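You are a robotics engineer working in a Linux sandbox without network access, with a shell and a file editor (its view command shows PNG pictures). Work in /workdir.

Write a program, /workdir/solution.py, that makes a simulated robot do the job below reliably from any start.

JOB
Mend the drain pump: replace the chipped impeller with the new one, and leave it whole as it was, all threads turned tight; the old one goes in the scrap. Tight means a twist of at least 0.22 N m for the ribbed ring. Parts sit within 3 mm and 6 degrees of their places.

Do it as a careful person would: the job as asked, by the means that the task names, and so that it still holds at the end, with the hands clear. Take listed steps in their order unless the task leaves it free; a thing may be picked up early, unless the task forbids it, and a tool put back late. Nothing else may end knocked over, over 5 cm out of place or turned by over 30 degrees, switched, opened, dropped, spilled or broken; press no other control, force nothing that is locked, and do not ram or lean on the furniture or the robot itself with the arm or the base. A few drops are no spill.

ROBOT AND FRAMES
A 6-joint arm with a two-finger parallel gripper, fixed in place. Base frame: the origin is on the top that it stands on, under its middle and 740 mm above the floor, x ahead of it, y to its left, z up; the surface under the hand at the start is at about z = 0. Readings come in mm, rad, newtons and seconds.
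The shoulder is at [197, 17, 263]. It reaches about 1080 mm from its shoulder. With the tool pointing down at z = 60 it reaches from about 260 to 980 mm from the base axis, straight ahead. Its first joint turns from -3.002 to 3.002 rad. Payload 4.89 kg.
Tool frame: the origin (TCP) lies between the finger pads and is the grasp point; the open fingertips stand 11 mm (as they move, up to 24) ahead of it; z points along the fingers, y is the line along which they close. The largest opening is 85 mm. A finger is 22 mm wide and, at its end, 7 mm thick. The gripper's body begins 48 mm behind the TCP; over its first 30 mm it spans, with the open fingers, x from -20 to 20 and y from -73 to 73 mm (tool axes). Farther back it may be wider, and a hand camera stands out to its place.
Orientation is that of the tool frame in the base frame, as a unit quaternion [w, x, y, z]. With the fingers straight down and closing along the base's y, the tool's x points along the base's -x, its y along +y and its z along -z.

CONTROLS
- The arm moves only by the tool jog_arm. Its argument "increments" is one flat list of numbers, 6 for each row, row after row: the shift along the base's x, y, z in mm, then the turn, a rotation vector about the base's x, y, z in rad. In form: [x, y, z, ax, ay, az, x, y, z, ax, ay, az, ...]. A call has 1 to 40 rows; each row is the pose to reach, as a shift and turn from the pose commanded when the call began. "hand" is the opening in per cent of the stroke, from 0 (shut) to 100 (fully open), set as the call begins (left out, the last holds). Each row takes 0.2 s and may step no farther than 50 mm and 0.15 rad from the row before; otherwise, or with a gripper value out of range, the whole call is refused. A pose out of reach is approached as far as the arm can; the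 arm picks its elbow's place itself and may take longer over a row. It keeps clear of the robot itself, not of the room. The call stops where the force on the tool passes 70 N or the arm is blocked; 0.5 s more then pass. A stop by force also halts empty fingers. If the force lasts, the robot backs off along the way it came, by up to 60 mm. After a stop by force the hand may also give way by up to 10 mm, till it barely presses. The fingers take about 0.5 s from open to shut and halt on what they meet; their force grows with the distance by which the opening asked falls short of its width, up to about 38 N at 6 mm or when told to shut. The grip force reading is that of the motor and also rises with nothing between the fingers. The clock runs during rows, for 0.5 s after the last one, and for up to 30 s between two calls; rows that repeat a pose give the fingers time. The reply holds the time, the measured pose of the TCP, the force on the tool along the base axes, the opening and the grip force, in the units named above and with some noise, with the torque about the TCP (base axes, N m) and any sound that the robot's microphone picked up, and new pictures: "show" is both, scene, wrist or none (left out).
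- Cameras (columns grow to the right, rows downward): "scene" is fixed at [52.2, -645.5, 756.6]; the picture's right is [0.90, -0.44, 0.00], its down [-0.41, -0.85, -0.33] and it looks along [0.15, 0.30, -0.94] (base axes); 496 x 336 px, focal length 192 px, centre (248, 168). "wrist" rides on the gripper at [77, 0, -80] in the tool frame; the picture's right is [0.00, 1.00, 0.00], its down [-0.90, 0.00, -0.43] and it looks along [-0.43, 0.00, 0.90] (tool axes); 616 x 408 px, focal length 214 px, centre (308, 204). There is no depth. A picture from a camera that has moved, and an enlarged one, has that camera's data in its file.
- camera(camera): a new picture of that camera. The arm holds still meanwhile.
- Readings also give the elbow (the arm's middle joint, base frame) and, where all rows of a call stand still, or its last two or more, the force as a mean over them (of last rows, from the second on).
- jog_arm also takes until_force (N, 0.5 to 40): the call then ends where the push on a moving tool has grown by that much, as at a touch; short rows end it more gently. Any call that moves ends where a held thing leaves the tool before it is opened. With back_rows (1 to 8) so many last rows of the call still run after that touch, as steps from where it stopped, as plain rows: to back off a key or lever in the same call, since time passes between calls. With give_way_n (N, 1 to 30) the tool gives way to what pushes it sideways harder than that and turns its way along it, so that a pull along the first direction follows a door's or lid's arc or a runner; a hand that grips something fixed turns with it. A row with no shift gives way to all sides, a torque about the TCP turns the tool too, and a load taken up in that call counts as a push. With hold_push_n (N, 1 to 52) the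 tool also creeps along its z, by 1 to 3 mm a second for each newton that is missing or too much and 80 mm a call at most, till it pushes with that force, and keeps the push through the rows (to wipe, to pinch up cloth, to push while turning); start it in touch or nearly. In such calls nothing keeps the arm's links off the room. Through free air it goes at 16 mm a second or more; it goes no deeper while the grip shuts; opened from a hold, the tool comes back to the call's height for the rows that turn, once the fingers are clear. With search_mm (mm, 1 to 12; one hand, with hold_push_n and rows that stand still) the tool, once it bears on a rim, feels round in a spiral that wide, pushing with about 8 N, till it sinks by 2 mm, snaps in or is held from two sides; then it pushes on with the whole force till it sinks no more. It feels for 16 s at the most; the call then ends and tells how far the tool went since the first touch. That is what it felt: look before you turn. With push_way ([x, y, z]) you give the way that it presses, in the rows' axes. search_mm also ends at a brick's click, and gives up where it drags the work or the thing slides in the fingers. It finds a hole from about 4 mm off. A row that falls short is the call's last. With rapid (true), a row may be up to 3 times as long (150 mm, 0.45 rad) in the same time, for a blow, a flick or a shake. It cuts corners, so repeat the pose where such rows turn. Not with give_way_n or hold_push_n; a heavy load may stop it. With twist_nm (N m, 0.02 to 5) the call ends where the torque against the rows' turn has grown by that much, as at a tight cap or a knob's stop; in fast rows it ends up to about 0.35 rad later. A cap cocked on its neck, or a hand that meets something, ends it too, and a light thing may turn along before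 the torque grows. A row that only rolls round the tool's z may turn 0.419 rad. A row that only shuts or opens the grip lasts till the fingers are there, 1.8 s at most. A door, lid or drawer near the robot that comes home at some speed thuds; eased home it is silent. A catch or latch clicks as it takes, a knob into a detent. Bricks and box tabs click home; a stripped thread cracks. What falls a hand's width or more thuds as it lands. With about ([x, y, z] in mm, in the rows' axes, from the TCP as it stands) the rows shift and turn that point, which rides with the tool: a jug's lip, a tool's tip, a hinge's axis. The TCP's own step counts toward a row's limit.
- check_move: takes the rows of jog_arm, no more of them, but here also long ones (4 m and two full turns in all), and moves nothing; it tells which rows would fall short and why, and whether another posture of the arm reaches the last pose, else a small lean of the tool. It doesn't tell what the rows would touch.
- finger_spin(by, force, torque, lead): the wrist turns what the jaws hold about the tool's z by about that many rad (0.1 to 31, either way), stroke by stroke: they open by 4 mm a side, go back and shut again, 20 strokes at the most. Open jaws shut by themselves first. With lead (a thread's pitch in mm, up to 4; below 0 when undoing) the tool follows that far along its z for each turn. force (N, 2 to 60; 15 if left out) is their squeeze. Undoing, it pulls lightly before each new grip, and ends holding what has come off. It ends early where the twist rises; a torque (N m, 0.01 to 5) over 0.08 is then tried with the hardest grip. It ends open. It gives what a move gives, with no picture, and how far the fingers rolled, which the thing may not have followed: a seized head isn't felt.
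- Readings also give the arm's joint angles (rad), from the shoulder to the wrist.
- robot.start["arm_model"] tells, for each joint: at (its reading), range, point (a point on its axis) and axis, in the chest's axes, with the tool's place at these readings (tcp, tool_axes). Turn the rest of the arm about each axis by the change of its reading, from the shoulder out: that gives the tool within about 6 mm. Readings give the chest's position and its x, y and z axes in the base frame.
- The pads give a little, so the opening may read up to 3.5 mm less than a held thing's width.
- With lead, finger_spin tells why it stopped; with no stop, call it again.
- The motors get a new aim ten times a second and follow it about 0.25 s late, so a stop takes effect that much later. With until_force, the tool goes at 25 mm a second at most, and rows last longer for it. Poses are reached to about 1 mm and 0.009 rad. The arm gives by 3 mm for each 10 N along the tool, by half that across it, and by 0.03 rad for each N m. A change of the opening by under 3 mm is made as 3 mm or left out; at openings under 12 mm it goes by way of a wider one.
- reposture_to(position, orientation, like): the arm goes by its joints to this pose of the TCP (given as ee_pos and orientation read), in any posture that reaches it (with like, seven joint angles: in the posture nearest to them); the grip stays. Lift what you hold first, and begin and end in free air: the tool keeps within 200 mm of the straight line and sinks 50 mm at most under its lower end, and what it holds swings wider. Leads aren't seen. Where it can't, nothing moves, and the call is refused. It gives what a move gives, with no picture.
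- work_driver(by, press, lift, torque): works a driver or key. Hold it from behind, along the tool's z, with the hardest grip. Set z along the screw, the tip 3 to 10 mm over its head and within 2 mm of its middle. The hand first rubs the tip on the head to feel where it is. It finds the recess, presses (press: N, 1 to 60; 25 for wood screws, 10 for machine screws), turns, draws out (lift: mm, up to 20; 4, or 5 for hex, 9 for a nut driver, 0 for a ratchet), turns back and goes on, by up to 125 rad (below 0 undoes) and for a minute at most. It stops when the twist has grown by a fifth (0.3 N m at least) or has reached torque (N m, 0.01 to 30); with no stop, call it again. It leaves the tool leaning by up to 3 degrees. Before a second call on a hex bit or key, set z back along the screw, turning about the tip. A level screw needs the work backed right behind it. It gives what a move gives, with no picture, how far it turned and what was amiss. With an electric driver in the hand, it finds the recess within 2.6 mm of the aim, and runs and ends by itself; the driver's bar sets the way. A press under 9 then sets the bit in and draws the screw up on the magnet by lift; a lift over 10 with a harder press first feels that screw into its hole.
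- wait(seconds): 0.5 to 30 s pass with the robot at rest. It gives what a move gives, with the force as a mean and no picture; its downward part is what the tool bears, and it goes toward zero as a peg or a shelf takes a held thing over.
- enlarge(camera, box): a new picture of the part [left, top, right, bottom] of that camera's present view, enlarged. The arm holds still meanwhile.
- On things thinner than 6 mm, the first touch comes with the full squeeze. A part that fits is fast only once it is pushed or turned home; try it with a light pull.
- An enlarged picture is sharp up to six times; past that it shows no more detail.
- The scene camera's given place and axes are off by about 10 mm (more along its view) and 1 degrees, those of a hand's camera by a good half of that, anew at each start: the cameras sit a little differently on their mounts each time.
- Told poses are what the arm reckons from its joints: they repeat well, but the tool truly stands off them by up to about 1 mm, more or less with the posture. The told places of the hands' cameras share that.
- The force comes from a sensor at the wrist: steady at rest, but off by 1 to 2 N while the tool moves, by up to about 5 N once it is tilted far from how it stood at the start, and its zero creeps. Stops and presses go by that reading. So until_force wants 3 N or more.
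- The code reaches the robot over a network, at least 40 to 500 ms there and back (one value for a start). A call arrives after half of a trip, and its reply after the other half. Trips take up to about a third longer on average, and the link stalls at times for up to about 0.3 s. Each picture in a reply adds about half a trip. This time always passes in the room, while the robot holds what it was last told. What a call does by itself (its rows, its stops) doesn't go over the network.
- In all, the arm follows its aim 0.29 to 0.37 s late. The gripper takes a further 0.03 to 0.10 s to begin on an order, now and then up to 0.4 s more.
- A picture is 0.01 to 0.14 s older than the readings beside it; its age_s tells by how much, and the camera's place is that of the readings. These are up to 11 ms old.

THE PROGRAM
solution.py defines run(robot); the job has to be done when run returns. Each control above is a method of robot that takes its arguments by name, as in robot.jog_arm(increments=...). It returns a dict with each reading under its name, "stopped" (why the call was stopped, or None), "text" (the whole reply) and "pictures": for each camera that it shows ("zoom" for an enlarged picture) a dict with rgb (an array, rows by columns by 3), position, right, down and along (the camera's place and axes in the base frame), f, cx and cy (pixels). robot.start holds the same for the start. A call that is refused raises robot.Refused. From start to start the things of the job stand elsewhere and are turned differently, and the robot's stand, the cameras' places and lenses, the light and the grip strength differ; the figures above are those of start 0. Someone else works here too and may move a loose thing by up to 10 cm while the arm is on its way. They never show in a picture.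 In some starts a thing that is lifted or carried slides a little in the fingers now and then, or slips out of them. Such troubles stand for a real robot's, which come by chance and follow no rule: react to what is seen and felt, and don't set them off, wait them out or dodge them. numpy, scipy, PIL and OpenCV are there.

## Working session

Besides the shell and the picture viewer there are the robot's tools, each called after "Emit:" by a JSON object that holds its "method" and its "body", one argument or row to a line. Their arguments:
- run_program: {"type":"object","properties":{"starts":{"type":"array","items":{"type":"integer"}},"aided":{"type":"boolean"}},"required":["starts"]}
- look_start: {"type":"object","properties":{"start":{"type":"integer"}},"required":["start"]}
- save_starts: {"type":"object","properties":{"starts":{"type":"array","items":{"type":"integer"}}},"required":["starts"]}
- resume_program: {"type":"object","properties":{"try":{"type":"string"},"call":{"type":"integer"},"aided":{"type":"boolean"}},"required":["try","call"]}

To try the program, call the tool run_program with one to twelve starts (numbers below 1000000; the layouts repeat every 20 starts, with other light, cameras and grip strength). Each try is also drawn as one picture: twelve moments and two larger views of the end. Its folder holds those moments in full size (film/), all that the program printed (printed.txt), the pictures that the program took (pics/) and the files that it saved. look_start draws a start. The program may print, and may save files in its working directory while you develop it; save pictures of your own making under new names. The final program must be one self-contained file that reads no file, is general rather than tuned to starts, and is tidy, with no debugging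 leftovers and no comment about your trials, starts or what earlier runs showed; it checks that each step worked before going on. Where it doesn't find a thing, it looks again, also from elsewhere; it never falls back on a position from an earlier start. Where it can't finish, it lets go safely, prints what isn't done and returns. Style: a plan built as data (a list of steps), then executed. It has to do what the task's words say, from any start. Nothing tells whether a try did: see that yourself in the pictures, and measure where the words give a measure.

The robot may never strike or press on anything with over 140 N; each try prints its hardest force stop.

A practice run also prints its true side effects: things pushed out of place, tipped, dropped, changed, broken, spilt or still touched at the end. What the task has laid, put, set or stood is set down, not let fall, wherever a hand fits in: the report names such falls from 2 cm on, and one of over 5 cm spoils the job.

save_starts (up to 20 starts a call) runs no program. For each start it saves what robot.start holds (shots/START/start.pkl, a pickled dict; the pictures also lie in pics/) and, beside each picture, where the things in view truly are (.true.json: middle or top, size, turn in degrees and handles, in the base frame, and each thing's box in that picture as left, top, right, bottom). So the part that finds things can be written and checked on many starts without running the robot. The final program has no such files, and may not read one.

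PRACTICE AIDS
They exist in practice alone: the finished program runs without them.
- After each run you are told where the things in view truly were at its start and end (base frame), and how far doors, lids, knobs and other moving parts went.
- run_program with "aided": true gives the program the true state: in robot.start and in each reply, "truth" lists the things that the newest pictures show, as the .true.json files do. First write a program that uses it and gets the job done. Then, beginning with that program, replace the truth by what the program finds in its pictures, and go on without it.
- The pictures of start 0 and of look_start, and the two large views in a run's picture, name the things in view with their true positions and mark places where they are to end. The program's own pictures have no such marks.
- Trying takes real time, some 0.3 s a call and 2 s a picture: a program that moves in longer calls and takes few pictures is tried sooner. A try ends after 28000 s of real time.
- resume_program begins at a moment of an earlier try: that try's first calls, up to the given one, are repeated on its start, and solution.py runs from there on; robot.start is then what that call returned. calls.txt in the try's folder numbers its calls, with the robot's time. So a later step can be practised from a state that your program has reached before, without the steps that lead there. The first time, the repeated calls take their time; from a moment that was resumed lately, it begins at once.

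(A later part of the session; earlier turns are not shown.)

```bash
cd /workdir && ls && wc -l src/*.py && cat mk.sh && cat src/a_view.py
```

```text
anom.py
bak
cal1.py
dev.txt
dims.py
dims2.py
dims3.py
fitshow.py
lib0.py
mk.sh
mont.py
ol.py
olshow.py
ov.py
pics
rec.sh
respace.py
runs
shots
showlog.py
solution.py
spc.png
spc.py
src
start0
sub.py
t1.py
t2.py
t3.py
t4.py
t5.py
  299 src/a_view.py
  102 src/aided.py
  200 src/b_parts.py
  195 src/c_hand.py
  593 src/d_job.py
   13 src/x_reach.py
   30 src/y_drop.py
   14 src/y_lay.py
   67 src/z_dev.py
 1513 total
#!/bin/sh
cd /workdir; cat src/a_view.py src/b_parts.py src/c_hand.py src/d_job.py "$@" > solution.py; python3 -c "import ast;ast.parse(open('solution.py').read())"; wc -l solution.py
"""Mend the drain pump: swap the chipped impeller for the new one.

Lengths are in mm, angles in rad, forces in N; places are in the base frame.
"""
import math
from collections.abc import Callable
from contextlib import suppress
from dataclasses import dataclass
from functools import cached_property

import cv2
import numpy as np
from scipy import ndimage
from scipy.optimize import least_squares, minimize
from scipy.spatial.transform import Rotation

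X, Y, Z = np.eye(3)

# The pump, measured from its axis and from the bench.
SCREWS = np.array([[x, y, 9.2] for x in (-35, 35) for y in (-55, 55)])
PLATE_RADIUS = 85.0
MOTOR = [(48.0, 66.0), (27.0, 108.0)]  # radius and top of the body, and of the neck with an impeller
PITCH = 3.0
PUSH = 45.0  # N on the impeller
TWIST = 0.33  # N m on the ring: half as much again as the job asks for

HOVER = 60.0  # over the grip: the hand looks at a part from there
CARRY = 140.0  # a held part clears the loose ones at this height of the TCP
CRUISE = 195.0  # the hand clears the pump at this height
HIGH = 350.0  # the hand clears everything on the bench at this height
REACH = 1000.0  # from the base
ATTEMPTS = 6


class Setback(Exception):
    """Something went amiss, and the step has to be begun anew."""


class Trouble(Exception):
    """A step cannot be finished."""


def turn(axis, angle):
    return Rotation.from_rotvec(np.asarray(axis, float) * angle).as_matrix()


def rotvec(matrix):
    return Rotation.from_matrix(matrix).as_rotvec()


def wrap(angle, period=2 * math.pi):
    return (angle + period / 2) % period - period / 2


def at(xy, z):
    return np.array([xy[0], xy[1], z], float)


def flat_distance(a, b):
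    return math.hypot(a[0] - b[0], a[1] - b[1])


def circle(count):
    """So many level unit vectors, evenly spread."""
    angles = np.linspace(0, 2 * math.pi, count, endpoint=False)
    return np.stack([np.cos(angles), np.sin(angles), 0 * angles], 1)


# ---------------------------------------------------------------- pictures

def hsv(rgb):
    return np.moveaxis(cv2.cvtColor(rgb, cv2.COLOR_RGB2HSV), -1, 0)


def tint_of(picture):
    """Gains for red, green and blue that give the green bench its standard colour."""
    rgb = picture["rgb"].astype(np.float32) / 255
    hue, sat, val = hsv(rgb)
    bench = (hue > 70) & (hue < 175) & (sat > 0.12) & (val > 0.15)
    if bench.mean() < 0.02:
        return np.ones(3)
    green = rgb[bench][:, 1:2]
    return np.array([0.39, 0.5, 0.39]) / (np.median(rgb[bench] / green, 0) * np.median(green))


class View:
    """A picture with the place and axes (right, down, along) of its camera."""

    def __init__(self, picture, mount_error=np.zeros(6), tint=None):
        self.picture = picture
        self.tint = tint
        told = np.stack([picture["right"], picture["down"], picture["along"]], 1)
        self.origin = np.asarray(picture["position"], float) + told @ mount_error[:3]
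        self.axes = told @ Rotation.from_rotvec(mount_error[3:]).as_matrix()
        self.f = picture["f"]
        self.centre = np.array([picture["cx"], picture["cy"]])
        self.strengths = {}

    @cached_property
    def rgb(self):
        tint = tint_of(self.picture) if self.tint is None else self.tint
        return (self.picture["rgb"] * tint / 255).astype(np.float32)

    @cached_property
    def masks(self):
        """Masks of the colours that tell the things apart."""
        hue, sat, val = hsv(cv2.GaussianBlur(self.rgb, (0, 0), 0.7))
        bench = (hue > 85) & (hue < 170) & (sat > 0.13) & (val > 0.08)
        drab = ~bench & (sat < np.where((hue > 180) & (hue < 270), 0.15, 0.33))
        return {
            "bench": bench,
            "blue": (hue > 195) & (hue < 245) & (sat > 0.27) & (val > 0.12),
            "red": ((hue < 14) | (hue > 340)) & (sat > 0.42) & (val > 0.15),
            "orange": (hue >= 14) & (hue < 44) & (sat > 0.42) & (val > 0.15),
            "pale": drab & (val > 0.4),
            "shaded pale": drab & (val > 0.15),
        }

    def edge_strength(self, blur):
        """Products (uu, uv, vv) of the brightness slopes, blurred by so many pixels."""
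        if blur not in self.strengths:
            v, u = np.gradient(cv2.GaussianBlur(np.log(self.rgb + 0.04), (0, 0), blur), axis=(0, 1))
            self.strengths[blur] = np.stack([u * u, u * v, v * v], -1).mean(2) * np.float32(blur ** 2)
        return self.strengths[blur]

    def depth(self, points):
        return (points - self.origin) @ self.axes[:, 2]

    def project(self, points):
        local = (points - self.origin) @ self.axes
        return self.centre + self.f * local[..., :2] / np.maximum(local[..., 2:], 1e-3)

    def on_level(self, pixel, z):
        """The point of the level z that shows at this pixel."""
        ray = self.axes @ np.append((pixel - self.centre) / self.f, 1.0)
        return self.origin + ray * (z - self.origin[2]) / min(ray[2], -1e-6)

    def sample(self, image, points):
        """The image's values where a grid of points shows; 0 outside the picture."""
        uv = np.clip(self.project(points) - 0.5, -9, 9999).astype(np.float32)
        return cv2.remap(image, uv[..., 0], uv[..., 1], cv2.INTER_LINEAR)


class Grid:
    """A square of cells on one level, rows along x and columns along y."""

    def __init__(self, middle, half, cell):
        self.cell = cell
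        steps = np.arange(-half, half + cell / 2, cell)
        x, y = np.meshgrid(middle[0] + steps, middle[1] + steps, indexing="ij")
        self.points = np.stack([x, y, np.full_like(x, middle[2])], -1)

    def place(self, index):
        return self.points[0, 0] + at(index, 0) * self.cell


def blobs(mask, smallest):
    """The connected patches of a mask that have at least so many cells."""
    labels, count = ndimage.label(mask)
    sizes = np.bincount(labels.ravel())
    return [labels == i for i in range(1, count + 1) if sizes[i] >= smallest]


def grown(mask, cells):
    disc = cv2.getStructuringElement(cv2.MORPH_ELLIPSE, (2 * cells + 1, 2 * cells + 1))
    return cv2.dilate(mask.astype(np.uint8), disc) > 0


def closed(mask, cells):
    return ~grown(~grown(mask, cells), cells)


def sightings(view, colour, z, narrowest, widest):
    """The places of the patches of a colour and size that lie on the bench or in the tray."""
    ground = view.masks["bench"] | view.masks["orange"]
    found = []
    for blob in blobs(closed(view.masks[colour], 2), 12):
        outline = cv2.convexHull(np.argwhere(blob)[:, ::-1].astype(np.float32))[:, 0] + 0.5
        middle, sides, _ = cv2.minAreaRect(np.float32([view.on_level(pixel, z)[:2] for pixel in outline]))
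        border = grown(blob, 6) & ~grown(blob, 2)
        if narrowest < min(sides) and max(sides) < widest and ground[border].mean() > 0.4:
            found.append(at(middle, 0))
    return found


def pump_sightings(view):
    """(likeness, place) of each blue plate that lies on the bench."""
    masks = view.masks
    found = []
    for blob in blobs(closed(masks["blue"], 3), 25):
        rows, columns = np.nonzero(blob)
        place = view.on_level(np.array([columns.mean(), rows.mean()]) + 0.5, 10.0)
        if flat_distance(place, (0, 0)) > 1100:
            continue
        scale = view.f / view.depth(place)
        if not 30 < max(np.ptp(rows), np.ptp(columns)) / scale < 230:
            continue
        near = grown(blob, 2 + int(30 * scale))
        border = grown(blob, 2 + int(12 * scale)) & ~grown(blob, 2)
        on_bench = masks["bench"][border].mean()
        if on_bench > 0.25:
            found.append((on_bench + 0.5 * (masks["red"] & near).any(), at(place, 0)))
    return found


def screw_heads(view, pump):
    """The places of the round heads that interrupt the blue plate."""
    grid = Grid(at(pump, SCREWS[0, 2]), 110, 0.25)
    top = cv2.GaussianBlur(view.sample(view.rgb, grid.points), (0, 0), 1.0)
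    blueness = (top[..., 2] - top[..., 0]) / (top[..., 2] + top[..., 0] + 0.04)
    if not (blueness > 0.15).any():
        return []
    plate = blueness > 0.55 * np.median(blueness[blueness > 0.15])
    heads = []
    for blob in blobs(ndimage.binary_fill_holes(plate) & ~plate, 25 / grid.cell ** 2):
        cells = np.argwhere(blob)
        spread = np.sqrt(np.linalg.eigvalsh(np.cov(cells.T))) * grid.cell
        if spread[1] < 2.7 and spread[1] < 1.25 * spread[0]:
            heads.append(grid.place(cells.mean(0)))
    return heads


def plate_pose(heads):
    """(middle, heading) of three or four heads on the corners of the plate's rectangle, or None."""
    if len(heads) == 3:
        square_corner = heads[np.argmin(np.linalg.norm(heads - heads.mean(0), axis=1))]
        heads = np.vstack([heads, heads.sum(0) - 2 * square_corner])
    if len(heads) != 4:
        return None
    middle = np.mean(heads, 0)
    long_side = np.linalg.svd((heads - middle)[:, :2])[2][0]
    heading = wrap(math.atan2(-long_side[0], long_side[1]), math.pi)
    corners = np.abs((heads - middle) @ turn(Z, heading))[:, :2]
    if np.abs(corners - np.abs(SCREWS[:, :2])).max() > 5:
        return None
    return at(middle, 0), heading


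def calibrate(views, pump, heading):
    """Fit the camera's mount error and the pump's place to views of the screws."""
    sightings = []
    for view in views:
        for head in screw_heads(view, pump):
            gaps = np.linalg.norm(pump + SCREWS @ turn(Z, heading).T - head, axis=1)
            if gaps.min() < 30:
                sightings.append((view.picture, gaps.argmin(), view.project(head)))

    def misses(guess):
        screws = at(guess[6:8], 0) + SCREWS @ turn(Z, guess[8]).T
        out = []
        for picture, screw, pixel in sightings:
            view = View(picture, guess[:6])
            out.extend((view.project(screws[screw]) - pixel) * view.depth(screws[screw]) / view.f)
        return out

    if len(sightings) < 2.5 * len(views):
        return None
    fit = least_squares(misses, np.r_[np.zeros(6), pump[:2], heading], loss="soft_l1", f_scale=0.2,
                        x_scale=[1, 1, 1, 0.004, 0.004, 0.004, 1, 1, 0.01])
    if np.median(np.abs(fit.fun)) > 0.35 or np.linalg.norm(fit.x[:3]) > 30:
        return None
    return fit.x[:6], at(fit.x[6:8], 0), fit.x[8]


def bare_bench(view):
    """Where the view shows the bench beyond doubt, and not its green sheen on something else."""
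    _, sat, val = hsv(cv2.GaussianBlur(view.rgb, (0, 0), 1.2))
    green = cv2.medianBlur((view.masks["bench"] & (sat > 0.16) & (val > 0.2)).astype(np.uint8), 5)
    return sum(blobs(green, 600), np.zeros_like(green))


class Space:
    """The room over the bench: a cell is free if some view shows the bare bench through it."""

    CELL, HALF, TOP = 10.0, 600.0, 300.0

    def __init__(self, views, middle, left_out):
        levels = np.arange(self.CELL / 2, self.TOP, self.CELL)
        points = Grid(at(middle, 0), self.HALF, self.CELL).points[:, :, None] + levels[:, None] * Z
        self.corner = points[0, 0, 0]
        free = np.zeros(points.shape[:-1], bool)
        for view in views:
            free |= view.sample(bare_bench(view), points.reshape(-1, len(levels), 3)).reshape(free.shape) > 0
        for place, radius in left_out:
            free |= np.linalg.norm(points[..., :2] - place[:2], axis=-1) < radius
        free |= np.logical_or.accumulate(ndimage.minimum_filter(free, (3, 3, 1)), 2)  # nothing floats
        outside, inside = (ndimage.distance_transform_edt(cells) for cells in (free, ~free))
        self.distances = (outside - np.maximum(inside - 1, 0) - 0.5) * self.CELL

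    def room(self, points, cylinders):
        """The distance of each point from the cells that are taken and from (place, radius, top)."""
        room = ndimage.map_coordinates(self.distances, ((points - self.corner) / self.CELL).T,
                                       order=1, mode="nearest")
        above = points[:, 2] - self.TOP
        room = np.where(above > 0, np.maximum(room, above), room)
        for place, radius, top in cylinders:
            beside = np.linalg.norm(points[:, :2] - place[:2], axis=1) - radius
            room = np.minimum(room, np.hypot(np.maximum(beside, 0), np.maximum(points[:, 2] - top, 0)))
        return room
```

```bash
cd /workdir && cat src/b_parts.py
```

```text
# ---------------------------------------------------------------- the parts
# A pose is (x, y, z, yaw) of the middle of a part's underside. An edge is a list of
# (point, tangent, side) in the part's frame; it shows only to a camera on that side.

def rim(radius, z, x=0.0, near_half=False):
    """A level circle, of which all shows or only the half that is nearer to the camera."""
    outward = circle(16 + int(1.5 * radius))
    side = outward if near_half else np.tile(Z, (len(outward), 1))
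    return np.stack([[x, 0, z] + radius * outward, np.cross(Z, outward), side], 1)


def vanes(z):
    """The long upper edges of an impeller's four vanes."""
    one = np.array([[[r, y, z], X, Z] for r in np.linspace(8.5, 15, 6) for y in (-1.3, 1.3)])
    return np.concatenate([one @ turn(Z, i * math.pi / 2).T for i in range(4)])


def cylinder(radius, bottom, top, x=0.0):
    return np.concatenate([[x, 0, z] + radius * circle(20) for z in (bottom, top)])


@dataclass(frozen=True, eq=False)
class Part:
    name: str
    colour: str
    edges: np.ndarray
    solids: list  # the corners of each convex piece
    radius: float
    height: float
    symmetry: float  # the turn after which it looks the same; 0 if it is round
    width: float  # between the shut fingers
    opening: float  # of the fingers that go round it
    grip: float  # the TCP's height over its underside
    waist: float  # the point of its axis by which it is taken when it has fallen over
    seat: float  # its underside's height in the finished pump
    rest: float  # the height to which it sinks on the pump under a light push
    bore: tuple = ()  # the circles that narrow the hole through it


def impeller(name, colour, vane_top):
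    blade = np.array([[x, y, z] for x in (-15.7, 15.7) for y in (-1.3, 1.3) for z in (0, vane_top)])
    return Part(name, colour,
                edges=np.concatenate([rim(6.9, 24), rim(3.2, 24), rim(15.8, 1, near_half=True), vanes(vane_top)]),
                solids=[cylinder(16, 0, 2), cylinder(7, 0, 24), blade, blade[:, [1, 0, 2]]],
                radius=16, height=24, symmetry=math.pi / 2, width=14, opening=35, grip=37.8, waist=6,
                seat=84, rest=96)


OLD = impeller("chipped impeller", "orange", vane_top=8.5)
NEW = impeller("new impeller", "pale", vane_top=12.5)
HOUSING = Part("housing", "pale",
               edges=np.concatenate([rim(7.9, 66, 5), rim(10, 66, 5), rim(4.4, 56, -13.2), rim(6.4, 56, -13.2),
                                     rim(21, 36, near_half=True), rim(24.5, 2, near_half=True)]),
               solids=[cylinder(24.5, 0, 3), cylinder(21, 0, 36), cylinder(10, 36, 66, 5),
                       cylinder(6.4, 36, 56, -13.2)],
               radius=24.5, height=66, symmetry=2 * math.pi, width=42, opening=70, grip=41, waist=22,
               seat=78, rest=78)
RING = Part("ring", "red",
            edges=np.concatenate([rim(21.5, 20), rim(28.3, 20), rim(28.3, 0, near_half=True)]),
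            solids=[cylinder(28.5, 0, 20)],
            bore=(cylinder(21.5, 20, 20), cylinder(21.5, 17, 17), cylinder(25, 0, 0)),
            radius=29, height=20, symmetry=0, width=57, opening=78, grip=30, waist=10, seat=66, rest=72)
RING_ROUND_HOUSING = np.concatenate([rim(radius, z, near_half=True)
                                     for radius, z in [(21.5, 20), (28.3, 20), (28.3, 0)]])
RING_MOUTH = rim(25, 20)  # shows only if the ring lies upside down
TRAY_WIDTH, TRAY_RIM, TRAY_FLOOR = 100.0, 24.0, 4.0


def turn_between(part, pose, goal):
    """The smallest turn about the vertical that makes the part stand as in the goal."""
    return wrap(goal[3] - pose[3], part.symmetry) if part.symmetry else 0.0


def edge_scores(view, edges, poses, blur):
    """How well the picture shows the edges at each pose, from 0 to 1; blur is in mm."""
    strength = view.edge_strength(max(0.8, round(blur * view.f / view.depth(poses[0, :3]), 1)))
    scores = []
    for batch in np.array_split(poses, 1 + len(poses) // 1000):
        turns = Rotation.from_rotvec(batch[:, 3:] * Z).as_matrix().transpose(0, 2, 1)
        points, tangents, sides = (edges[:, i] @ turns for i in range(3))
        points += batch[:, None, :3]
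        u, v = np.moveaxis(view.project(points + 0.1 * tangents) - view.project(points), -1, 0)
        uu, uv, vv = np.moveaxis(view.sample(strength, points), -1, 0)
        across = np.sqrt(np.abs(uu * v * v - 2 * uv * u * v + vv * u * u) / (u * u + v * v + 1e-12))
        along = np.sqrt(np.abs(uu + vv - across ** 2))
        step = np.maximum(across - along, 0)
        sight = view.origin - points
        shows = np.clip(5 * (sight * sides).sum(-1) / np.linalg.norm(sight, axis=-1), 0, 1)
        scores.append((shows * step / (step + 0.03)).sum(1) / (shows.sum(1) + 1e-6))
    return np.concatenate(scores)


def fit_pose(view, edges, guess, spread):
    """(score, pose) of the best match within the spread round the guess."""
    steps = np.array([1.0, 1.0, 1.5, 0.08])
    ranges = [step * np.arange(-(half // step), half // step + 1) for half, step in zip(spread, steps)]
    poses = guess + np.stack(np.meshgrid(*ranges, indexing="ij"), -1)
    scores = edge_scores(view, edges, poses.reshape(-1, 4), 0.55).reshape(poses.shape[:-1])
    peaks = scores == ndimage.maximum_filter(scores, 3)
    moves = np.diag(steps)[np.array(spread) > 0]
    simplex = 0.4 * np.vstack([np.zeros(len(moves)), np.eye(len(moves))])
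    fits = []
    for pose in poses[peaks][np.argsort(-scores[peaks])[:4]]:
        for blur in (0.4, 0.2):
            best = minimize(lambda m: -edge_scores(view, edges, (pose + m @ moves)[None], blur)[0],
                            simplex[0], method="Nelder-Mead",
                            options={"initial_simplex": simplex, "xatol": 0.02, "fatol": 1e-3})
            pose = pose + best.x @ moves
        fits.append((-best.fun, pose))
    return max(fits, key=lambda fit: fit[0])


def match(view, part, edges, guess, spread, least=0.35):
    """The part's pose near the guess, or None if the view doesn't show its edges and colour there."""
    score, pose = fit_pose(view, edges, guess, spread)
    if part is RING and edge_scores(view, RING_MOUTH, pose[None], 0.3)[0] > 0.4:
        return None
    points = pose[:3] + edges[:, 0] @ turn(Z, pose[3]).T
    mask = view.masks["shaded pale" if part.colour == "pale" else part.colour]
    coloured = view.sample(grown(mask, 3).astype(np.uint8), points[None])
    return pose if score > least and coloured.mean() > 0.25 else None


def lies_in_tray(view, tray):
    """Whether something of an impeller's size, and duller than the tray, lies in it."""
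    grid = Grid(at(tray, TRAY_RIM / 2), TRAY_WIDTH, 1.0)
    orange = ndimage.binary_fill_holes(view.sample(view.masks["orange"].astype(np.uint8), grid.points))
    inside = grown(~grown(~orange, 22), 17)
    if not inside.any():
        return False
    _, sat, val = hsv(view.sample(view.rgb, grid.points))
    dull = (sat < 0.95 * np.median(sat[inside])) & (sat * val < 0.72 * np.median((sat * val)[inside]))
    return bool(blobs(inside & dull, 200))


class Outline:
    """What one view shows of a part's colour round a point, laid out on the level of that point."""

    def __init__(self, view, part, middle):
        self.part, self.eye = part, view.origin
        self.grid = Grid(middle, 2.2 * max(part.radius, part.height / 2), part.radius / 28)
        self.colour, bench = (view.sample(view.masks[name].astype(np.float32), self.grid.points)
                              for name in (part.colour, "bench"))
        if not part.bore:
            self.colour = np.maximum(self.colour, ndimage.binary_fill_holes(self.colour > 0.5))
        self.evidence = cv2.GaussianBlur(1.4 * self.colour - 0.6 * np.minimum(bench, 1 - self.colour) - 0.4, (0, 0), 1)

    def cover(self, middle, axes):
        """The cells that the part would cover if it lay there with these axes."""
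        def filled(corners):
            rays = middle + (corners - self.part.height / 2 * Z) @ axes.T - self.eye
            first = self.grid.points[0, 0] - self.eye
            cells = (rays * first[2] / rays[:, 2:] - first)[:, 1::-1] / self.grid.cell
            blank = np.zeros(self.colour.shape, np.uint8)
            return cv2.fillConvexPoly(blank, cv2.convexHull(np.int32(16 * cells)), 1, shift=4) > 0

        cover = np.any([filled(solid) for solid in self.part.solids], 0)
        return cover & ~np.all([filled(ring) for ring in self.part.bore], 0) if self.part.bore else cover

    def overlap(self, middle, axes):
        cover = self.cover(middle, axes)
        return self.colour[cover].sum() / max(cover.sum() + self.colour[grown(cover, 15) & ~cover].sum(), 1)


def spot_near(views, part, near, reach):
    """The point, within reach of the bench at this place, where all views show a spot of the part's colour and size."""
    steps = np.linspace(-0.4, 0.4, 21)
    points = near + reach * np.stack(np.meshgrid(steps, steps, np.linspace(0.05, 1, 30)), -1).reshape(-1, 30, 3)
    votes = 1.0
    for view in views:
        mask = ndimage.binary_fill_holes(view.masks[part.colour]).astype(np.float32)
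        size = part.radius * view.f / view.depth(near)
        spots = cv2.GaussianBlur(mask, (0, 0), 0.8 * size) - cv2.GaussianBlur(mask, (0, 0), 1.6 * size)
        votes = votes * np.maximum(view.sample(spots, points), 0.01)
    return points.reshape(-1, 3)[np.argmax(votes)]


def fit_outline(views, part, centre):
    """(overlap, middle, axes) of a part that lies any way up, from its outline in several views."""
    outlines = [Outline(view, part, centre) for view in views]

    def placed(move, axes):
        return centre + move[:3], Rotation.from_rotvec(move[3:] / part.radius).as_matrix() @ axes

    def misfit(move, axes):
        lie = placed(move, axes)
        return -sum(outline.evidence[outline.cover(*lie)].sum() for outline in outlines)

    def refined(move, axes, reach, tries):
        simplex = move + reach * np.vstack([np.zeros(6), np.eye(6)])
        fit = minimize(misfit, move, (axes,), "Nelder-Mead", options={"initial_simplex": simplex, "maxfev": tries})
        return fit.fun, fit.x, axes

    fits = [refined(np.zeros(6), axes, 6, 80) for axes in Rotation.create_group("I").as_matrix()]
    for kept in (8, 3):
        fits = [refined(move, axes, 3, 300) for _, move, axes in sorted(fits, key=lambda fit: fit[0])[:kept]]
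    lie = placed(*min(fits, key=lambda fit: fit[0])[1:])
    return np.median([outline.overlap(*lie) for outline in outlines]), *lie
```

```bash
cd /workdir && cat src/c_hand.py
```

```text
# ---------------------------------------------------------------- the hand

STRAIGHT_DOWN = np.diag([-1.0, 1.0, -1.0])
PALM = 48.0
FULL_GAP = 85.0
EMPTY = 5.0  # shut fingers hold nothing below this gap
WRIST_RANGE = 2.8
POSTURE = [0.2, 0.0, 1.6, 1.8, math.pi / 2]  # the inner joints: elbow up, wrist over the tool
LEANS = np.radians([-30, 0, 25, 50])  # that keep the hand and its camera off the bench


def pointing_down(yaw, lean=0.0):
    """The tool's axes; a positive lean raises the side that has the camera."""
    return turn(Z, yaw) @ STRAIGHT_DOWN @ turn(Y, lean)


def fingertips(gap):
    """How far the fingers' ends stand ahead of the TCP."""
    return 24 - 13 * (gap / FULL_GAP) ** 2


def hand_balls(place, axes, gap):
    """Middles and radii of balls that cover the fingers, the gripper, its camera and the wrist."""
    finger = np.array([[0, gap / 2 + 5, 10, 12], [0, gap / 2 + 16, -20, 16], [0, 53, -58, 20]])
    body = [[0, 0, -90, 45], [0, 0, -170, 55], [77, 0, -95, 30], [0, 0, -290, 120]]
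    balls = np.vstack([finger, finger * [1, -1, 1, 1], body])
    return place + balls[:, :3] @ axes.T, balls[:, 3]


class Hand:
    """The arm, its gripper and its camera. Keeps track of the pose last commanded."""

    def __init__(self, robot):
        self.robot = robot
        self.reading = robot.start
        self.aim, self.aim_axes = self.place, self.axes
        self.lens = robot.start["pictures"]["wrist"]
        told = View(self.lens)
        self.mount = self.axes.T @ (told.origin - self.place), self.axes.T @ told.axes
        self.mount_error = np.zeros(6)
        self.tint = tint_of(self.lens)
        self.is_shut = False

    @property
    def place(self):
        return np.array(self.reading["ee_pos"], float)

    @property
    def axes(self):
        w, x, y, z = self.reading["orientation"]
        return Rotation.from_quat([x, y, z, w]).as_matrix()

    @property
    def gap(self):
        return self.reading["finger_gap"]

    @property
    def push(self):
        return self.reading["force"][2]

    @property
    def twist(self):
        return self.reading["torque"][2]

    @property
    def yaw(self):
        """The turn about the vertical, counted so that it never jumps within the wrist's range."""
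        joints = self.reading["joint angles"]
        by_joints = joints[0] - joints[-1]
        roll = self.aim_axes @ STRAIGHT_DOWN
        return by_joints + wrap(math.atan2(roll[1, 0] - roll[0, 1], roll[0, 0] + roll[1, 1]) - by_joints)

    def wrist_yaw(self, place, yaw):
        """The same direction as the wrist reaches it at this place, or None if it doesn't."""
        swing = wrap(math.atan2(place[1], place[0]) - math.atan2(self.aim[1], self.aim[0]))
        middle = self.reading["joint angles"][0] + swing
        roll = wrap(yaw - middle)
        return middle + roll if abs(roll) < WRIST_RANGE else None

    def increments(self, poses):
        return np.ravel([np.r_[place - self.aim, rotvec(axes @ self.aim_axes.T)] for place, axes in poses]).tolist()

    def reaches(self, places, yaw, lean=0.0):
        swing = rotvec(pointing_down(yaw, lean) @ self.aim_axes.T)
        if abs(swing[2] - (yaw - self.yaw)) > math.pi:  # the wrist has to go the long way round
            swing *= 1 - 2 * math.pi / np.linalg.norm(swing)
        rows = [np.r_[place - self.aim, swing] for place in places]
        return "would fall short" not in self.robot.check_move(increments=np.ravel(rows).tolist())

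    def rebase(self):
        self.aim, self.aim_axes = self.place, self.axes

    def unfold(self, place):
        """Go to the place by the joints, if the wrist is flipped or the arm's straight way there is barred."""
        if self.reading["joint angles"][-2] < 0 or not self.reaches([at(place, HIGH)], 0.0):
            self.rise(HIGH)
            bearing = math.atan2(place[1], place[0])
            with suppress(self.robot.Refused):
                self.reading = self.robot.reposture_to(position=at(place, HIGH + 100).tolist(),
                                                       orientation=[0, 0, 1, 0], like=[bearing, *POSTURE, bearing])
                self.rebase()

    def run_rows(self, poses, **options):
        """Pass through these (place, axes); True if a touch or the arm's reach ended that early."""
        for first in range(0, len(poses), 40):
            before, batch = (self.aim, self.aim_axes), poses[first:first + 40]
            self.reading = self.robot.jog_arm(increments=self.increments(batch), **options)
            self.aim, self.aim_axes = batch[-1]
            stopped = self.reading["stopped"] or ""
            if stopped or "out of reach" in self.reading["text"]:
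                self.rebase()
                if "blocked" in stopped:
                    self.reading = self.robot.jog_arm(increments=self.increments(self.line(*before)[:40]))
                    self.rebase()
                if "blocked" in stopped or "left the tool" in stopped or (stopped and "until_force" not in options):
                    raise Setback(stopped)
                return True
        return False

    def line(self, place, axes, step=35.0):
        """The poses on the straight way to this one."""
        shift, swing = place - self.aim, rotvec(axes @ self.aim_axes.T)
        count = max(1, math.ceil(np.linalg.norm(shift) / step), math.ceil(np.linalg.norm(swing) / 0.14))
        return [(self.aim + shift * i / count, turn(swing, i / count) @ self.aim_axes) for i in range(1, count + 1)]

    def move(self, place=None, axes=None, step=35.0, rest=0, **options):
        """Go along a straight line, then stand still for so many rows."""
        poses = self.line(self.aim if place is None else place, self.aim_axes if axes is None else axes, step)
        return self.run_rows(poses + poses[-1:] * rest, **options)

    def go(self, place, yaw=None, lean=0.0):
        """Move through free air, pointing down; True if the arm fell short."""
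        yaw = self.yaw if yaw is None else yaw
        if abs(yaw - self.yaw) > 2.8:
            self.move((self.aim + place) / 2, pointing_down((self.yaw + yaw) / 2))
        return self.move(place, pointing_down(yaw, lean))

    def rise(self, z, step=35.0):
        if self.aim[2] < z - 1:
            self.move(at(self.aim, z), step=step)

    def centre_on(self, place):
        """Trim the last tenths of a millimetre, which the joints' friction leaves."""
        for _ in range(3):
            miss = at(place[:2] - self.place[:2], 0)
            if np.linalg.norm(miss) < 0.35:
                break
            self.move(self.aim + 0.6 * miss)

    def lower(self, z, force=5.0, step=3.0):
        """Sink to the height z; True if something was touched before."""
        return self.move(at(self.aim, z), step=step, until_force=force)

    def stir(self, middle, radius):
        """Slide once round a small circle, with a light push on what is underneath."""
        middle = at(middle, self.place[2] - 2.5)
        self.run_rows([(middle + radius * way, self.aim_axes) for way in [*circle(12), X, 0 * X]])

    def roll(self, angle, rest=0):
        self.move(axes=turn(Z, angle) @ self.aim_axes, rest=rest)

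    def open(self, gap):
        self.is_shut = False
        self.move(rest=2, hand=100 * min(gap / FULL_GAP, 1))

    def shut(self):
        self.is_shut = True
        self.move(rest=3, hand=0)

    def spin(self, by, torque):
        """Turn the ring along its thread, clockwise from above; returns why that ended early."""
        self.reading = self.robot.finger_spin(by=by, force=30, torque=torque, lead=math.copysign(PITCH, by))
        self.rebase()
        why = self.reading["stopped"] or ""
        self.is_shut = "come off" in why
        return why

    def look(self):
        picture = self.robot.camera(camera="wrist")["pictures"]["wrist"]
        self.tint = tint_of(picture)
        return View(picture, self.mount_error, self.tint)

    def look_at(self, point, radius):
        """An enlarged view of everything within the radius round the point."""
        right, down, along = (self.axes @ self.mount[1]).T
        whole = View({**self.lens, "position": self.place + self.axes @ self.mount[0],
                      "right": right, "down": down, "along": along}, self.mount_error)
        size = np.array(self.lens["rgb"].shape[1::-1])
        half = np.minimum(radius * whole.f / max(whole.depth(point), 1) * size / size[1], size / 2)
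        middle = np.clip(whole.project(point), half, size - half)
        box = np.rint(np.r_[middle - half, middle + half]).astype(int).tolist()
        picture = self.robot.enlarge(camera="wrist", box=box)["pictures"]["zoom"]
        return View(picture, self.mount_error, self.tint)
```

```bash
cd /workdir && sed -n 1,380p src/d_job.py
```

```text
# ---------------------------------------------------------------- the job

class Job:
    """What is known of the bench, and the skills of which the plan's steps are made."""

    def __init__(self, robot):
        self.hand = Hand(robot)
        self.first_views = [View(picture) for picture in robot.start["pictures"].values()]
        self.heading = 0.0  # the hand's usual yaw
        self.pump = self.tray = self.space = None
        self.ring_level = None  # the TCP's height for turning the ring
        self.poses = {}  # where each part that isn't held was last seen
        self.homes = {}  # how each part has to sit in the pump
        self.obstacles = []  # (place, radius, top) of what was felt but not seen
        self.tried_yaws = []  # with which the hand did not get hold of a fallen part
        self.held = None
        self.left_at = {}  # where each part was let go or lost

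    # Looking

    def go_over(self, place, z=HIGH, turned=0.0):
        """Bring the camera over the place, with the TCP at this height at least."""
        yaw = self.heading + turned
        self.cross(at(place[:3] - pointing_down(yaw) @ self.hand.mount[0], z), yaw)

    def look_over(self, place, z=HIGH, turned=0.0):
        self.go_over(place, z, turned)
        return self.hand.look()

    def lookouts(self, place):
        """Places to look from, ever farther from the given one."""
        ways = np.vstack([np.zeros(3), 170 * circle(8)[1::2], -300 * circle(4)])
        return at(place, 0) + ways @ turn(Z, self.heading).T

    def on_pump(self, pose):
        return flat_distance(pose, self.pump) < 8

    def measure(self, part, guess, spread=10):
        """The pose of a part that stands near the guess, or None."""
        view = self.hand.look_at(guess[:3] + part.height / 2 * Z, 0.4 * part.height + part.radius + spread)
        turns = part.symmetry / 2
        if not self.on_pump(guess):
            return match(view, part, part.edges, guess, (spread, spread, 0, turns))
        middle = np.r_[self.pump[:2], part.seat + 15, guess[3]]
        if part is RING:
            return match(view, part, RING_ROUND_HOUSING, middle, (0, 0, 18, 0))
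        return match(view, part, part.edges, middle, (2, 2, 18, turns))

    def examine(self, part, near):
        """(middle, axis) of a part that lies any way up near this place, or None."""
        views = []
        for aside in [(0, 0, 0), (-50, 220, 0), (-190, 0, 0), (-50, -220, 0)]:
            self.go_over(near + turn(Z, self.heading) @ aside)
            views.append(self.hand.look_at(at(near, 50), 110))
        reach = 150 if flat_distance(near, self.pump) < PLATE_RADIUS else 50
        spot = spot_near(views, part, near, reach)
        overlap, middle, axes = fit_outline(views, part, spot)
        return (middle, axes[:, 2]) if overlap > 0.6 and np.linalg.norm(middle - spot) < 2 * part.radius else None

    def is_within_reach(self, place):
        return (flat_distance(place, (0, 0)) < REACH and flat_distance(place, self.pump) < Space.HALF
                and (self.space is None or self.space.room(at(place, 100)[None], [])[0] > 0))

    def candidates(self, part, view):
        """Places where the view shows the part's colour and size, and nothing else is known to stand."""
        others = [self.pump] + [pose for other, pose in self.poses.items() if other.colour == part.colour]
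        for place in sightings(view, part.colour, part.height / 2, 0.7 * min(2 * part.radius, part.height),
                               5 * part.radius):
            if flat_distance(place, self.tray) < TRAY_WIDTH / 2:
                yield at(place, TRAY_FLOOR)
            elif all(flat_distance(place, other) > 35 for other in others) and self.is_within_reach(place):
                yield place

    def search(self, part, near):
        """Look for a part from high up, first near the given place; if it has fallen, stand it up."""
        may_have_fallen = part in self.left_at
        if may_have_fallen and flat_distance(near, self.pump) < PLATE_RADIUS:
            pose = self.hover(part, np.r_[self.pump[:2], part.seat + 30, self.heading])
            if pose is not None:
                return pose
        examined = []
        lookouts = [(lookout, 0.0) for lookout in self.lookouts(near)]
        for lookout, turned in lookouts[:1] + [(self.pump, -math.pi)] + lookouts[1:]:
            places = self.candidates(part, self.look_over(lookout, turned=turned))
            places = sorted(places, key=lambda place: flat_distance(place, near))[:4]
            for place in places:
                pose = self.measure(part, np.r_[place, 0], spread=14)
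                if pose is not None and (not may_have_fallen or self.hover(part, pose) is not None):
                    return pose
            for place in places + [self.pump] if may_have_fallen else []:
                if all(flat_distance(place, before) > 30 for before in examined):
                    examined.append(place)
                    lie = self.examine(part, place)
                    if lie is not None:
                        return self.stand_up(part, *lie)
        raise Trouble(f"the {part.name} is not to be seen")

    def hover(self, part, guess):
        """Go over the guessed pose with the fingers open; returns the part's pose, or None."""
        self.travel(guess[:3] + (part.grip + HOVER) * Z, self.grasp_yaw(part, guess), part.opening)
        return self.measure(part, guess)

    def locate(self, part):
        """End up hovering over the standing part, wherever it has got to, and return its pose."""
        for _ in range(ATTEMPTS):
            if part not in self.poses:
                self.poses[part] = self.search(part, self.left_at[part])
            pose = self.hover(part, self.poses[part])
            if pose is not None:
                self.poses[part] = pose
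                return pose
            self.left_at[part] = self.poses.pop(part)
        raise Trouble(f"the {part.name} does not come to stand")

    def pose_in_hand(self, part, yaw):
        """The held part's pose; it may have slid in the fingers."""
        guess = np.r_[self.hand.place - part.grip * Z, yaw]
        view = self.hand.look_at(guess[:3] + part.height / 2 * Z, 0.4 * part.height + part.radius + 4)
        pose = match(view, part, part.edges, guess, (3, 1, 12, min(part.symmetry / 2, 0.5)), least=0.28)
        if pose is None:
            raise Setback(f"the {part.name} sits askew in the fingers")
        return pose

    def find_tray(self, near, z=HIGH, looks=3):
        """Look for the tray, first over the given place and from this height, till it lies under the camera."""
        for lookout, height in [(near, z)] + [(lookout, HIGH) for lookout in self.lookouts(near)[1:]]:
            found = sightings(self.look_over(lookout, height), "orange", TRAY_RIM, 0.6 * TRAY_WIDTH, 2.5 * TRAY_WIDTH)
            if found:
                tray = min(found, key=lambda place: flat_distance(place, near))
                return tray if looks == 1 or flat_distance(tray, lookout) < 8 else self.find_tray(tray, z, looks - 1)
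        raise Trouble("the scrap tray is not to be seen")

    def is_scrapped(self):
        self.tray = self.find_tray(self.tray)
        return lies_in_tray(self.hand.look_at(self.tray, TRAY_WIDTH), self.tray)

    # Keeping clear of things

    def room(self, points, but=None):
        things = self.obstacles + [(self.pump, radius, top) for radius, top in MOTOR]
        things += [(pose, part.radius, pose[2] + part.height) for part, pose in self.poses.items() if part is not but]
        return self.space.room(points, things)

    def hand_room(self, place, yaw, gap, but=None, lean=0.0):
        middles, radii = hand_balls(place, pointing_down(yaw, lean), gap)
        return (self.room(middles, but) - radii).min()

    def roomiest(self, part, gap, options):
        """Of these (place, yaw, lean, cost), one that is reached and leaves the hand room with least turning."""
        ranked = []
        for place, yaw, lean, cost in options:
            yaw = self.hand.wrist_yaw(place, yaw)
            if yaw is not None:
                cramped = np.interp(self.hand_room(place, yaw, gap, part, lean), [-200, 5, 20], [2000, 15, 0])
                ranked.append((cost + cramped + 2 * abs(yaw - self.heading), place, yaw, lean))
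        for _, place, yaw, lean in sorted(ranked, key=lambda option: option[0]):
            if self.hand.reaches([place + HOVER * Z, place], yaw, lean):
                return place, yaw, lean
        raise Trouble(f"the {part.name} is out of the arm's reach")

    def grasp_yaw(self, part, pose):
        """An impeller is taken with a vane towards the camera, so that its turn shows in the hand."""
        count = 4 if part in (OLD, NEW) else 12
        first = pose[3] if part.symmetry else self.heading
        yaws = first + np.arange(count) * 2 * math.pi / count
        if self.on_pump(pose):
            return min(self.heading + wrap(yaws - self.heading), key=lambda yaw: abs(yaw - self.heading))
        if part is HOUSING:
            later = turn_between(part, pose, self.homes[part])
            yaws = [yaw for yaw in yaws if self.hand.wrist_yaw(self.pump, yaw + later) is not None]
        return self.roomiest(part, part.opening, [(pose[:3] + part.grip * Z, yaw, 0.0, 0) for yaw in yaws])[1]

    def cross(self, place, yaw):
        """Go to the place or over it, no higher than the things in the way demand."""
        hand, part = self.hand, self.held
        way = np.linspace(np.r_[hand.aim[:2], hand.yaw], np.r_[place[:2], yaw], 30)
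        load = np.zeros((1, 3)) if part is None else part.radius * circle(8) - part.grip * Z
        z = max(CRUISE if part is None else CARRY, place[2])
        for pose in way if z < HIGH else []:
            while z < HIGH and min(self.hand_room(at(pose, z), pose[2], hand.gap),
                                   self.room(at(pose, z) + load).min()) < 9:
                z += 10
        hand.rise(z)
        hand.go(at(place, z), yaw)

    def travel(self, place, yaw, gap=None, lean=0.0):
        """Go to a place in free air, over whatever is in the way, and set the fingers' gap."""
        hand = self.hand
        if flat_distance(hand.aim, place) > 12 or abs(yaw - hand.yaw) > 0.6:
            self.cross(place, yaw)
        if gap is not None and abs(hand.gap - gap) > 3:
            hand.open(gap)
        if hand.go(place, yaw, lean):
            raise Trouble(f"the arm does not reach {np.round(place).tolist()}")

    def free_spot(self, part, wanted=120):
        """A place on the bench with room all round, which the arm still reaches if the part is shifted."""
        spots = Grid(self.pump, 300, 30).points.reshape(-1, 3)
        room = np.min([self.room(spots + z * Z) for z in (5, 50, 100)], 0)
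        merit = np.minimum(room, wanted) - 0.2 * np.linalg.norm(spots - self.pump, axis=1)
        best = [spots[i] for i in np.argsort(-merit) if room[i] > part.radius + 35]
        for margin in (100, 50, 0):
            for spot in best[:60]:
                if self.hand.reaches([at(spot, CRUISE), *(spot + part.grip * Z + margin * circle(8))], self.heading):
                    return spot
        raise Trouble("there is no free place on the bench")

    # Taking and putting

    def holds(self, part):
        return abs(self.hand.gap - part.width) < 3

    def grasp(self, part):
        """Go down round the part that was just located, make sure that it is still there, and shut."""
        hand, pose = self.hand, self.poses[part]
        z = pose[2] + part.grip
        if part is RING and self.on_pump(pose):
            z = max(z, self.ring_level)
        self.travel(at(pose, hand.aim[2]), self.grasp_yaw(part, pose))
        if hand.lower(z, step=4):
            raise Setback(f"the fingers met something beside the {part.name}")
        hand.centre_on(pose)
        if not self.on_pump(pose):
            seen = self.measure(part, pose, spread=4)
            if seen is None or flat_distance(seen, pose) > 2:
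                raise Setback(f"the {part.name} has been moved")
        hand.shut()
        if not self.holds(part):
            raise Setback(f"the fingers missed the {part.name}")
        self.held = part
        del self.poses[part]

    def release(self, pose):
        """Take the load off the held part, open, and note that it stands at this pose."""
        hand, part = self.hand, self.held
        hand.move(hand.place, hand.axes, step=4)
        hand.open(max(part.opening, hand.gap + 20))
        self.held, self.poses[part] = None, pose
        hand.rise(hand.aim[2] + HOVER)

    def pump_top(self):
        return max([MOTOR[1][1]] + [pose[2] + part.height for part, pose in self.poses.items() if self.on_pump(pose)])

    def comes_free(self):
        """Try the held part with a light pull."""
        hand = self.hand
        before = hand.aim
        if not hand.move(before + 10 * Z, step=2, until_force=8):
            return True
        hand.move(before, step=4)
        return False

    def unscrew(self):
        for _ in range(6):
            self.hand.spin(by=-4.2, torque=1.0)
            if self.hand.is_shut:
                return
            self.hand.go(at(self.pump, self.ring_level), self.heading)
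        raise Setback("the ring does not come off its thread")

    def take(self, part):
        """Grasp the part that was just located and lift it clear; returns the turn from the hand to it."""
        hand, pose = self.hand, self.poses[part]
        self.grasp(part)
        if self.on_pump(pose):
            if part is RING and (pose[2] < RING.seat + 3 or not self.comes_free()):
                self.unscrew()
            hand.rise(hand.aim[2] + 30, step=2)
            hand.rise(self.pump_top() + part.grip + 10, step=8)
        else:
            hand.rise(hand.aim[2] + 30, step=10)
        if not self.holds(part):
            raise Setback(f"the {part.name} slipped out")
        return pose[3] - hand.yaw

    def set_down(self, place, turned, lean=0.0, cost=lambda yaw: 0):
        """Lower the held part until the surface at this place bears it, and let go."""
        hand, part = self.hand, self.held
        grip = place + part.grip * Z
        options = [(grip, yaw, lean, cost(yaw)) for yaw in self.heading + np.arange(12) * math.pi / 6]
        yaw = self.roomiest(part, part.opening, options)[1]
        self.travel(grip + HOVER * Z, yaw, lean=lean)
        if not hand.lower(place[2] + 8, force=4, step=2.5) or hand.place[2] > grip[2] + part.height / 2 + 6:
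            self.obstacles.append((place, 40.0, hand.place[2] - part.grip))
            raise Setback(f"the {part.name} did not come to stand where it should")
        self.release(np.r_[(hand.place + 13 * hand.axes[:, 2])[:2], place[2], hand.yaw + turned])

    def stand_up(self, part, middle, axis):
        """Take a fallen part, swing it towards upright as far as there is room, and set it down; returns its pose."""
        hand = self.hand
        gap = min(math.hypot(2 * part.radius, part.height) + 15, FULL_GAP)
        tilt = math.acos(np.clip(axis[2], -1, 1))

        def swing(yaw, lean):
            """How far the hand can bring the part up, if it holds it across its axis."""
            x, y, z = axis @ pointing_down(yaw)
            return np.clip(lean + math.atan2(x, -z), LEANS[0], LEANS[-1]) - lean if abs(y) < 0.12 else 0.0

        options = []
        for yaw in math.atan2(axis[1], axis[0]) + np.arange(12) * math.pi / 6:
            for lean in LEANS if swing(yaw, 0.0) else [0.0]:
                ahead = pointing_down(yaw, lean)[:, 2]
                tips = middle + bool(swing(yaw, 0.0)) * (part.waist - part.height / 2) * axis + part.radius / 3 * ahead
                tips[2] = max(tips[2], 1.5 + 11 * abs(math.sin(lean)))
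                cost = 30 * (tilt - abs(swing(yaw, lean))) + 3 * abs(lean)
                cost += 150 * sum(abs(wrap(yaw - tried)) < 0.3 for tried in self.tried_yaws)
                options.append((tips - fingertips(2 * part.radius) * ahead, yaw, lean, cost))
        self.cross((at(middle, 0) + self.pump) / 2, self.heading)
        grip, yaw, lean = self.roomiest(part, gap, options)
        self.tried_yaws.append(yaw)
        self.travel(grip + HOVER * Z, yaw, gap, lean)
        if hand.lower(grip[2], force=4):
            if hand.place[2] > grip[2] + part.radius / 2:
                raise Setback(f"the hand met something beside the fallen {part.name}")
            hand.rise(hand.place[2] + 3)
        hand.shut()
        if hand.gap < EMPTY:
            raise Setback(f"the fingers missed the fallen {part.name}")
        self.held, self.tried_yaws = part, []
        hand.rise(CARRY, step=10)
        spot = self.free_spot(part, wanted=200)

        def awkwardness(new_yaw):
            """The want of room for a full swing, should the part still lie after it is set down."""
            lying = math.atan2(axis[1], axis[0]) + new_yaw - yaw
            return -min(max(self.hand_room(spot + part.radius * Z, lying + aside, gap, lean=first)
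                            for aside, first in [(math.pi, LEANS[0]), (0, LEANS[-1])]), 60) / 2

        self.set_down(spot, 0.0, lean + swing(yaw, lean), awkwardness)
        return self.poses[part]

    def let_go(self):
        """Put down whatever is held, or note where it was lost, and rise."""
        hand, part = self.hand, self.held
        if part is not None and hand.is_shut and hand.gap > EMPTY:
            hand.rise(self.pump_top() + part.grip + 10, step=8)
            self.set_down(self.free_spot(part), 0.0)
        elif part is not None:
            self.held, self.left_at[part] = None, hand.place
        if hand.is_shut:
            hand.open(hand.gap + 20)
        hand.rise(CRUISE)

    def give_up(self):
        """Leave nothing in the hand, and the hand clear."""
        try:
            self.let_go()
        except (Setback, Trouble):
            with suppress(Setback):
                self.hand.lower(25)
            self.hand.open(FULL_GAP if self.held is None else self.held.opening)
            self.held = None
        with suppress(Setback):
            self.hand.rise(HIGH)

    def feel_down(self, middle, z, force):
        """Sink to the height z, circling gently where the held part catches; returns what is missing."""
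        hand = self.hand
        for radius in (0, 0.9, 1.5, 2.1, 2.7):
            if radius:
                hand.stir(middle, radius)
            hand.lower(z - 1.5, force, step=2)
            if hand.place[2] < z + 2:
                break
        return hand.place[2] - z

    def press(self, z):
        """Push straight down until the height z or the full force is reached."""
        hand = self.hand
        for _ in range(20):
            hand.move(hand.aim - 3 * Z, step=1.5)
            if hand.place[2] < z or hand.push > PUSH:
                return

    def impeller_is_fast(self):
        """Push on the impeller's hub with the shut fingertips, and feel how high it then sits."""
        hand = self.hand
        level = NEW.seat + NEW.height + fingertips(0)
```

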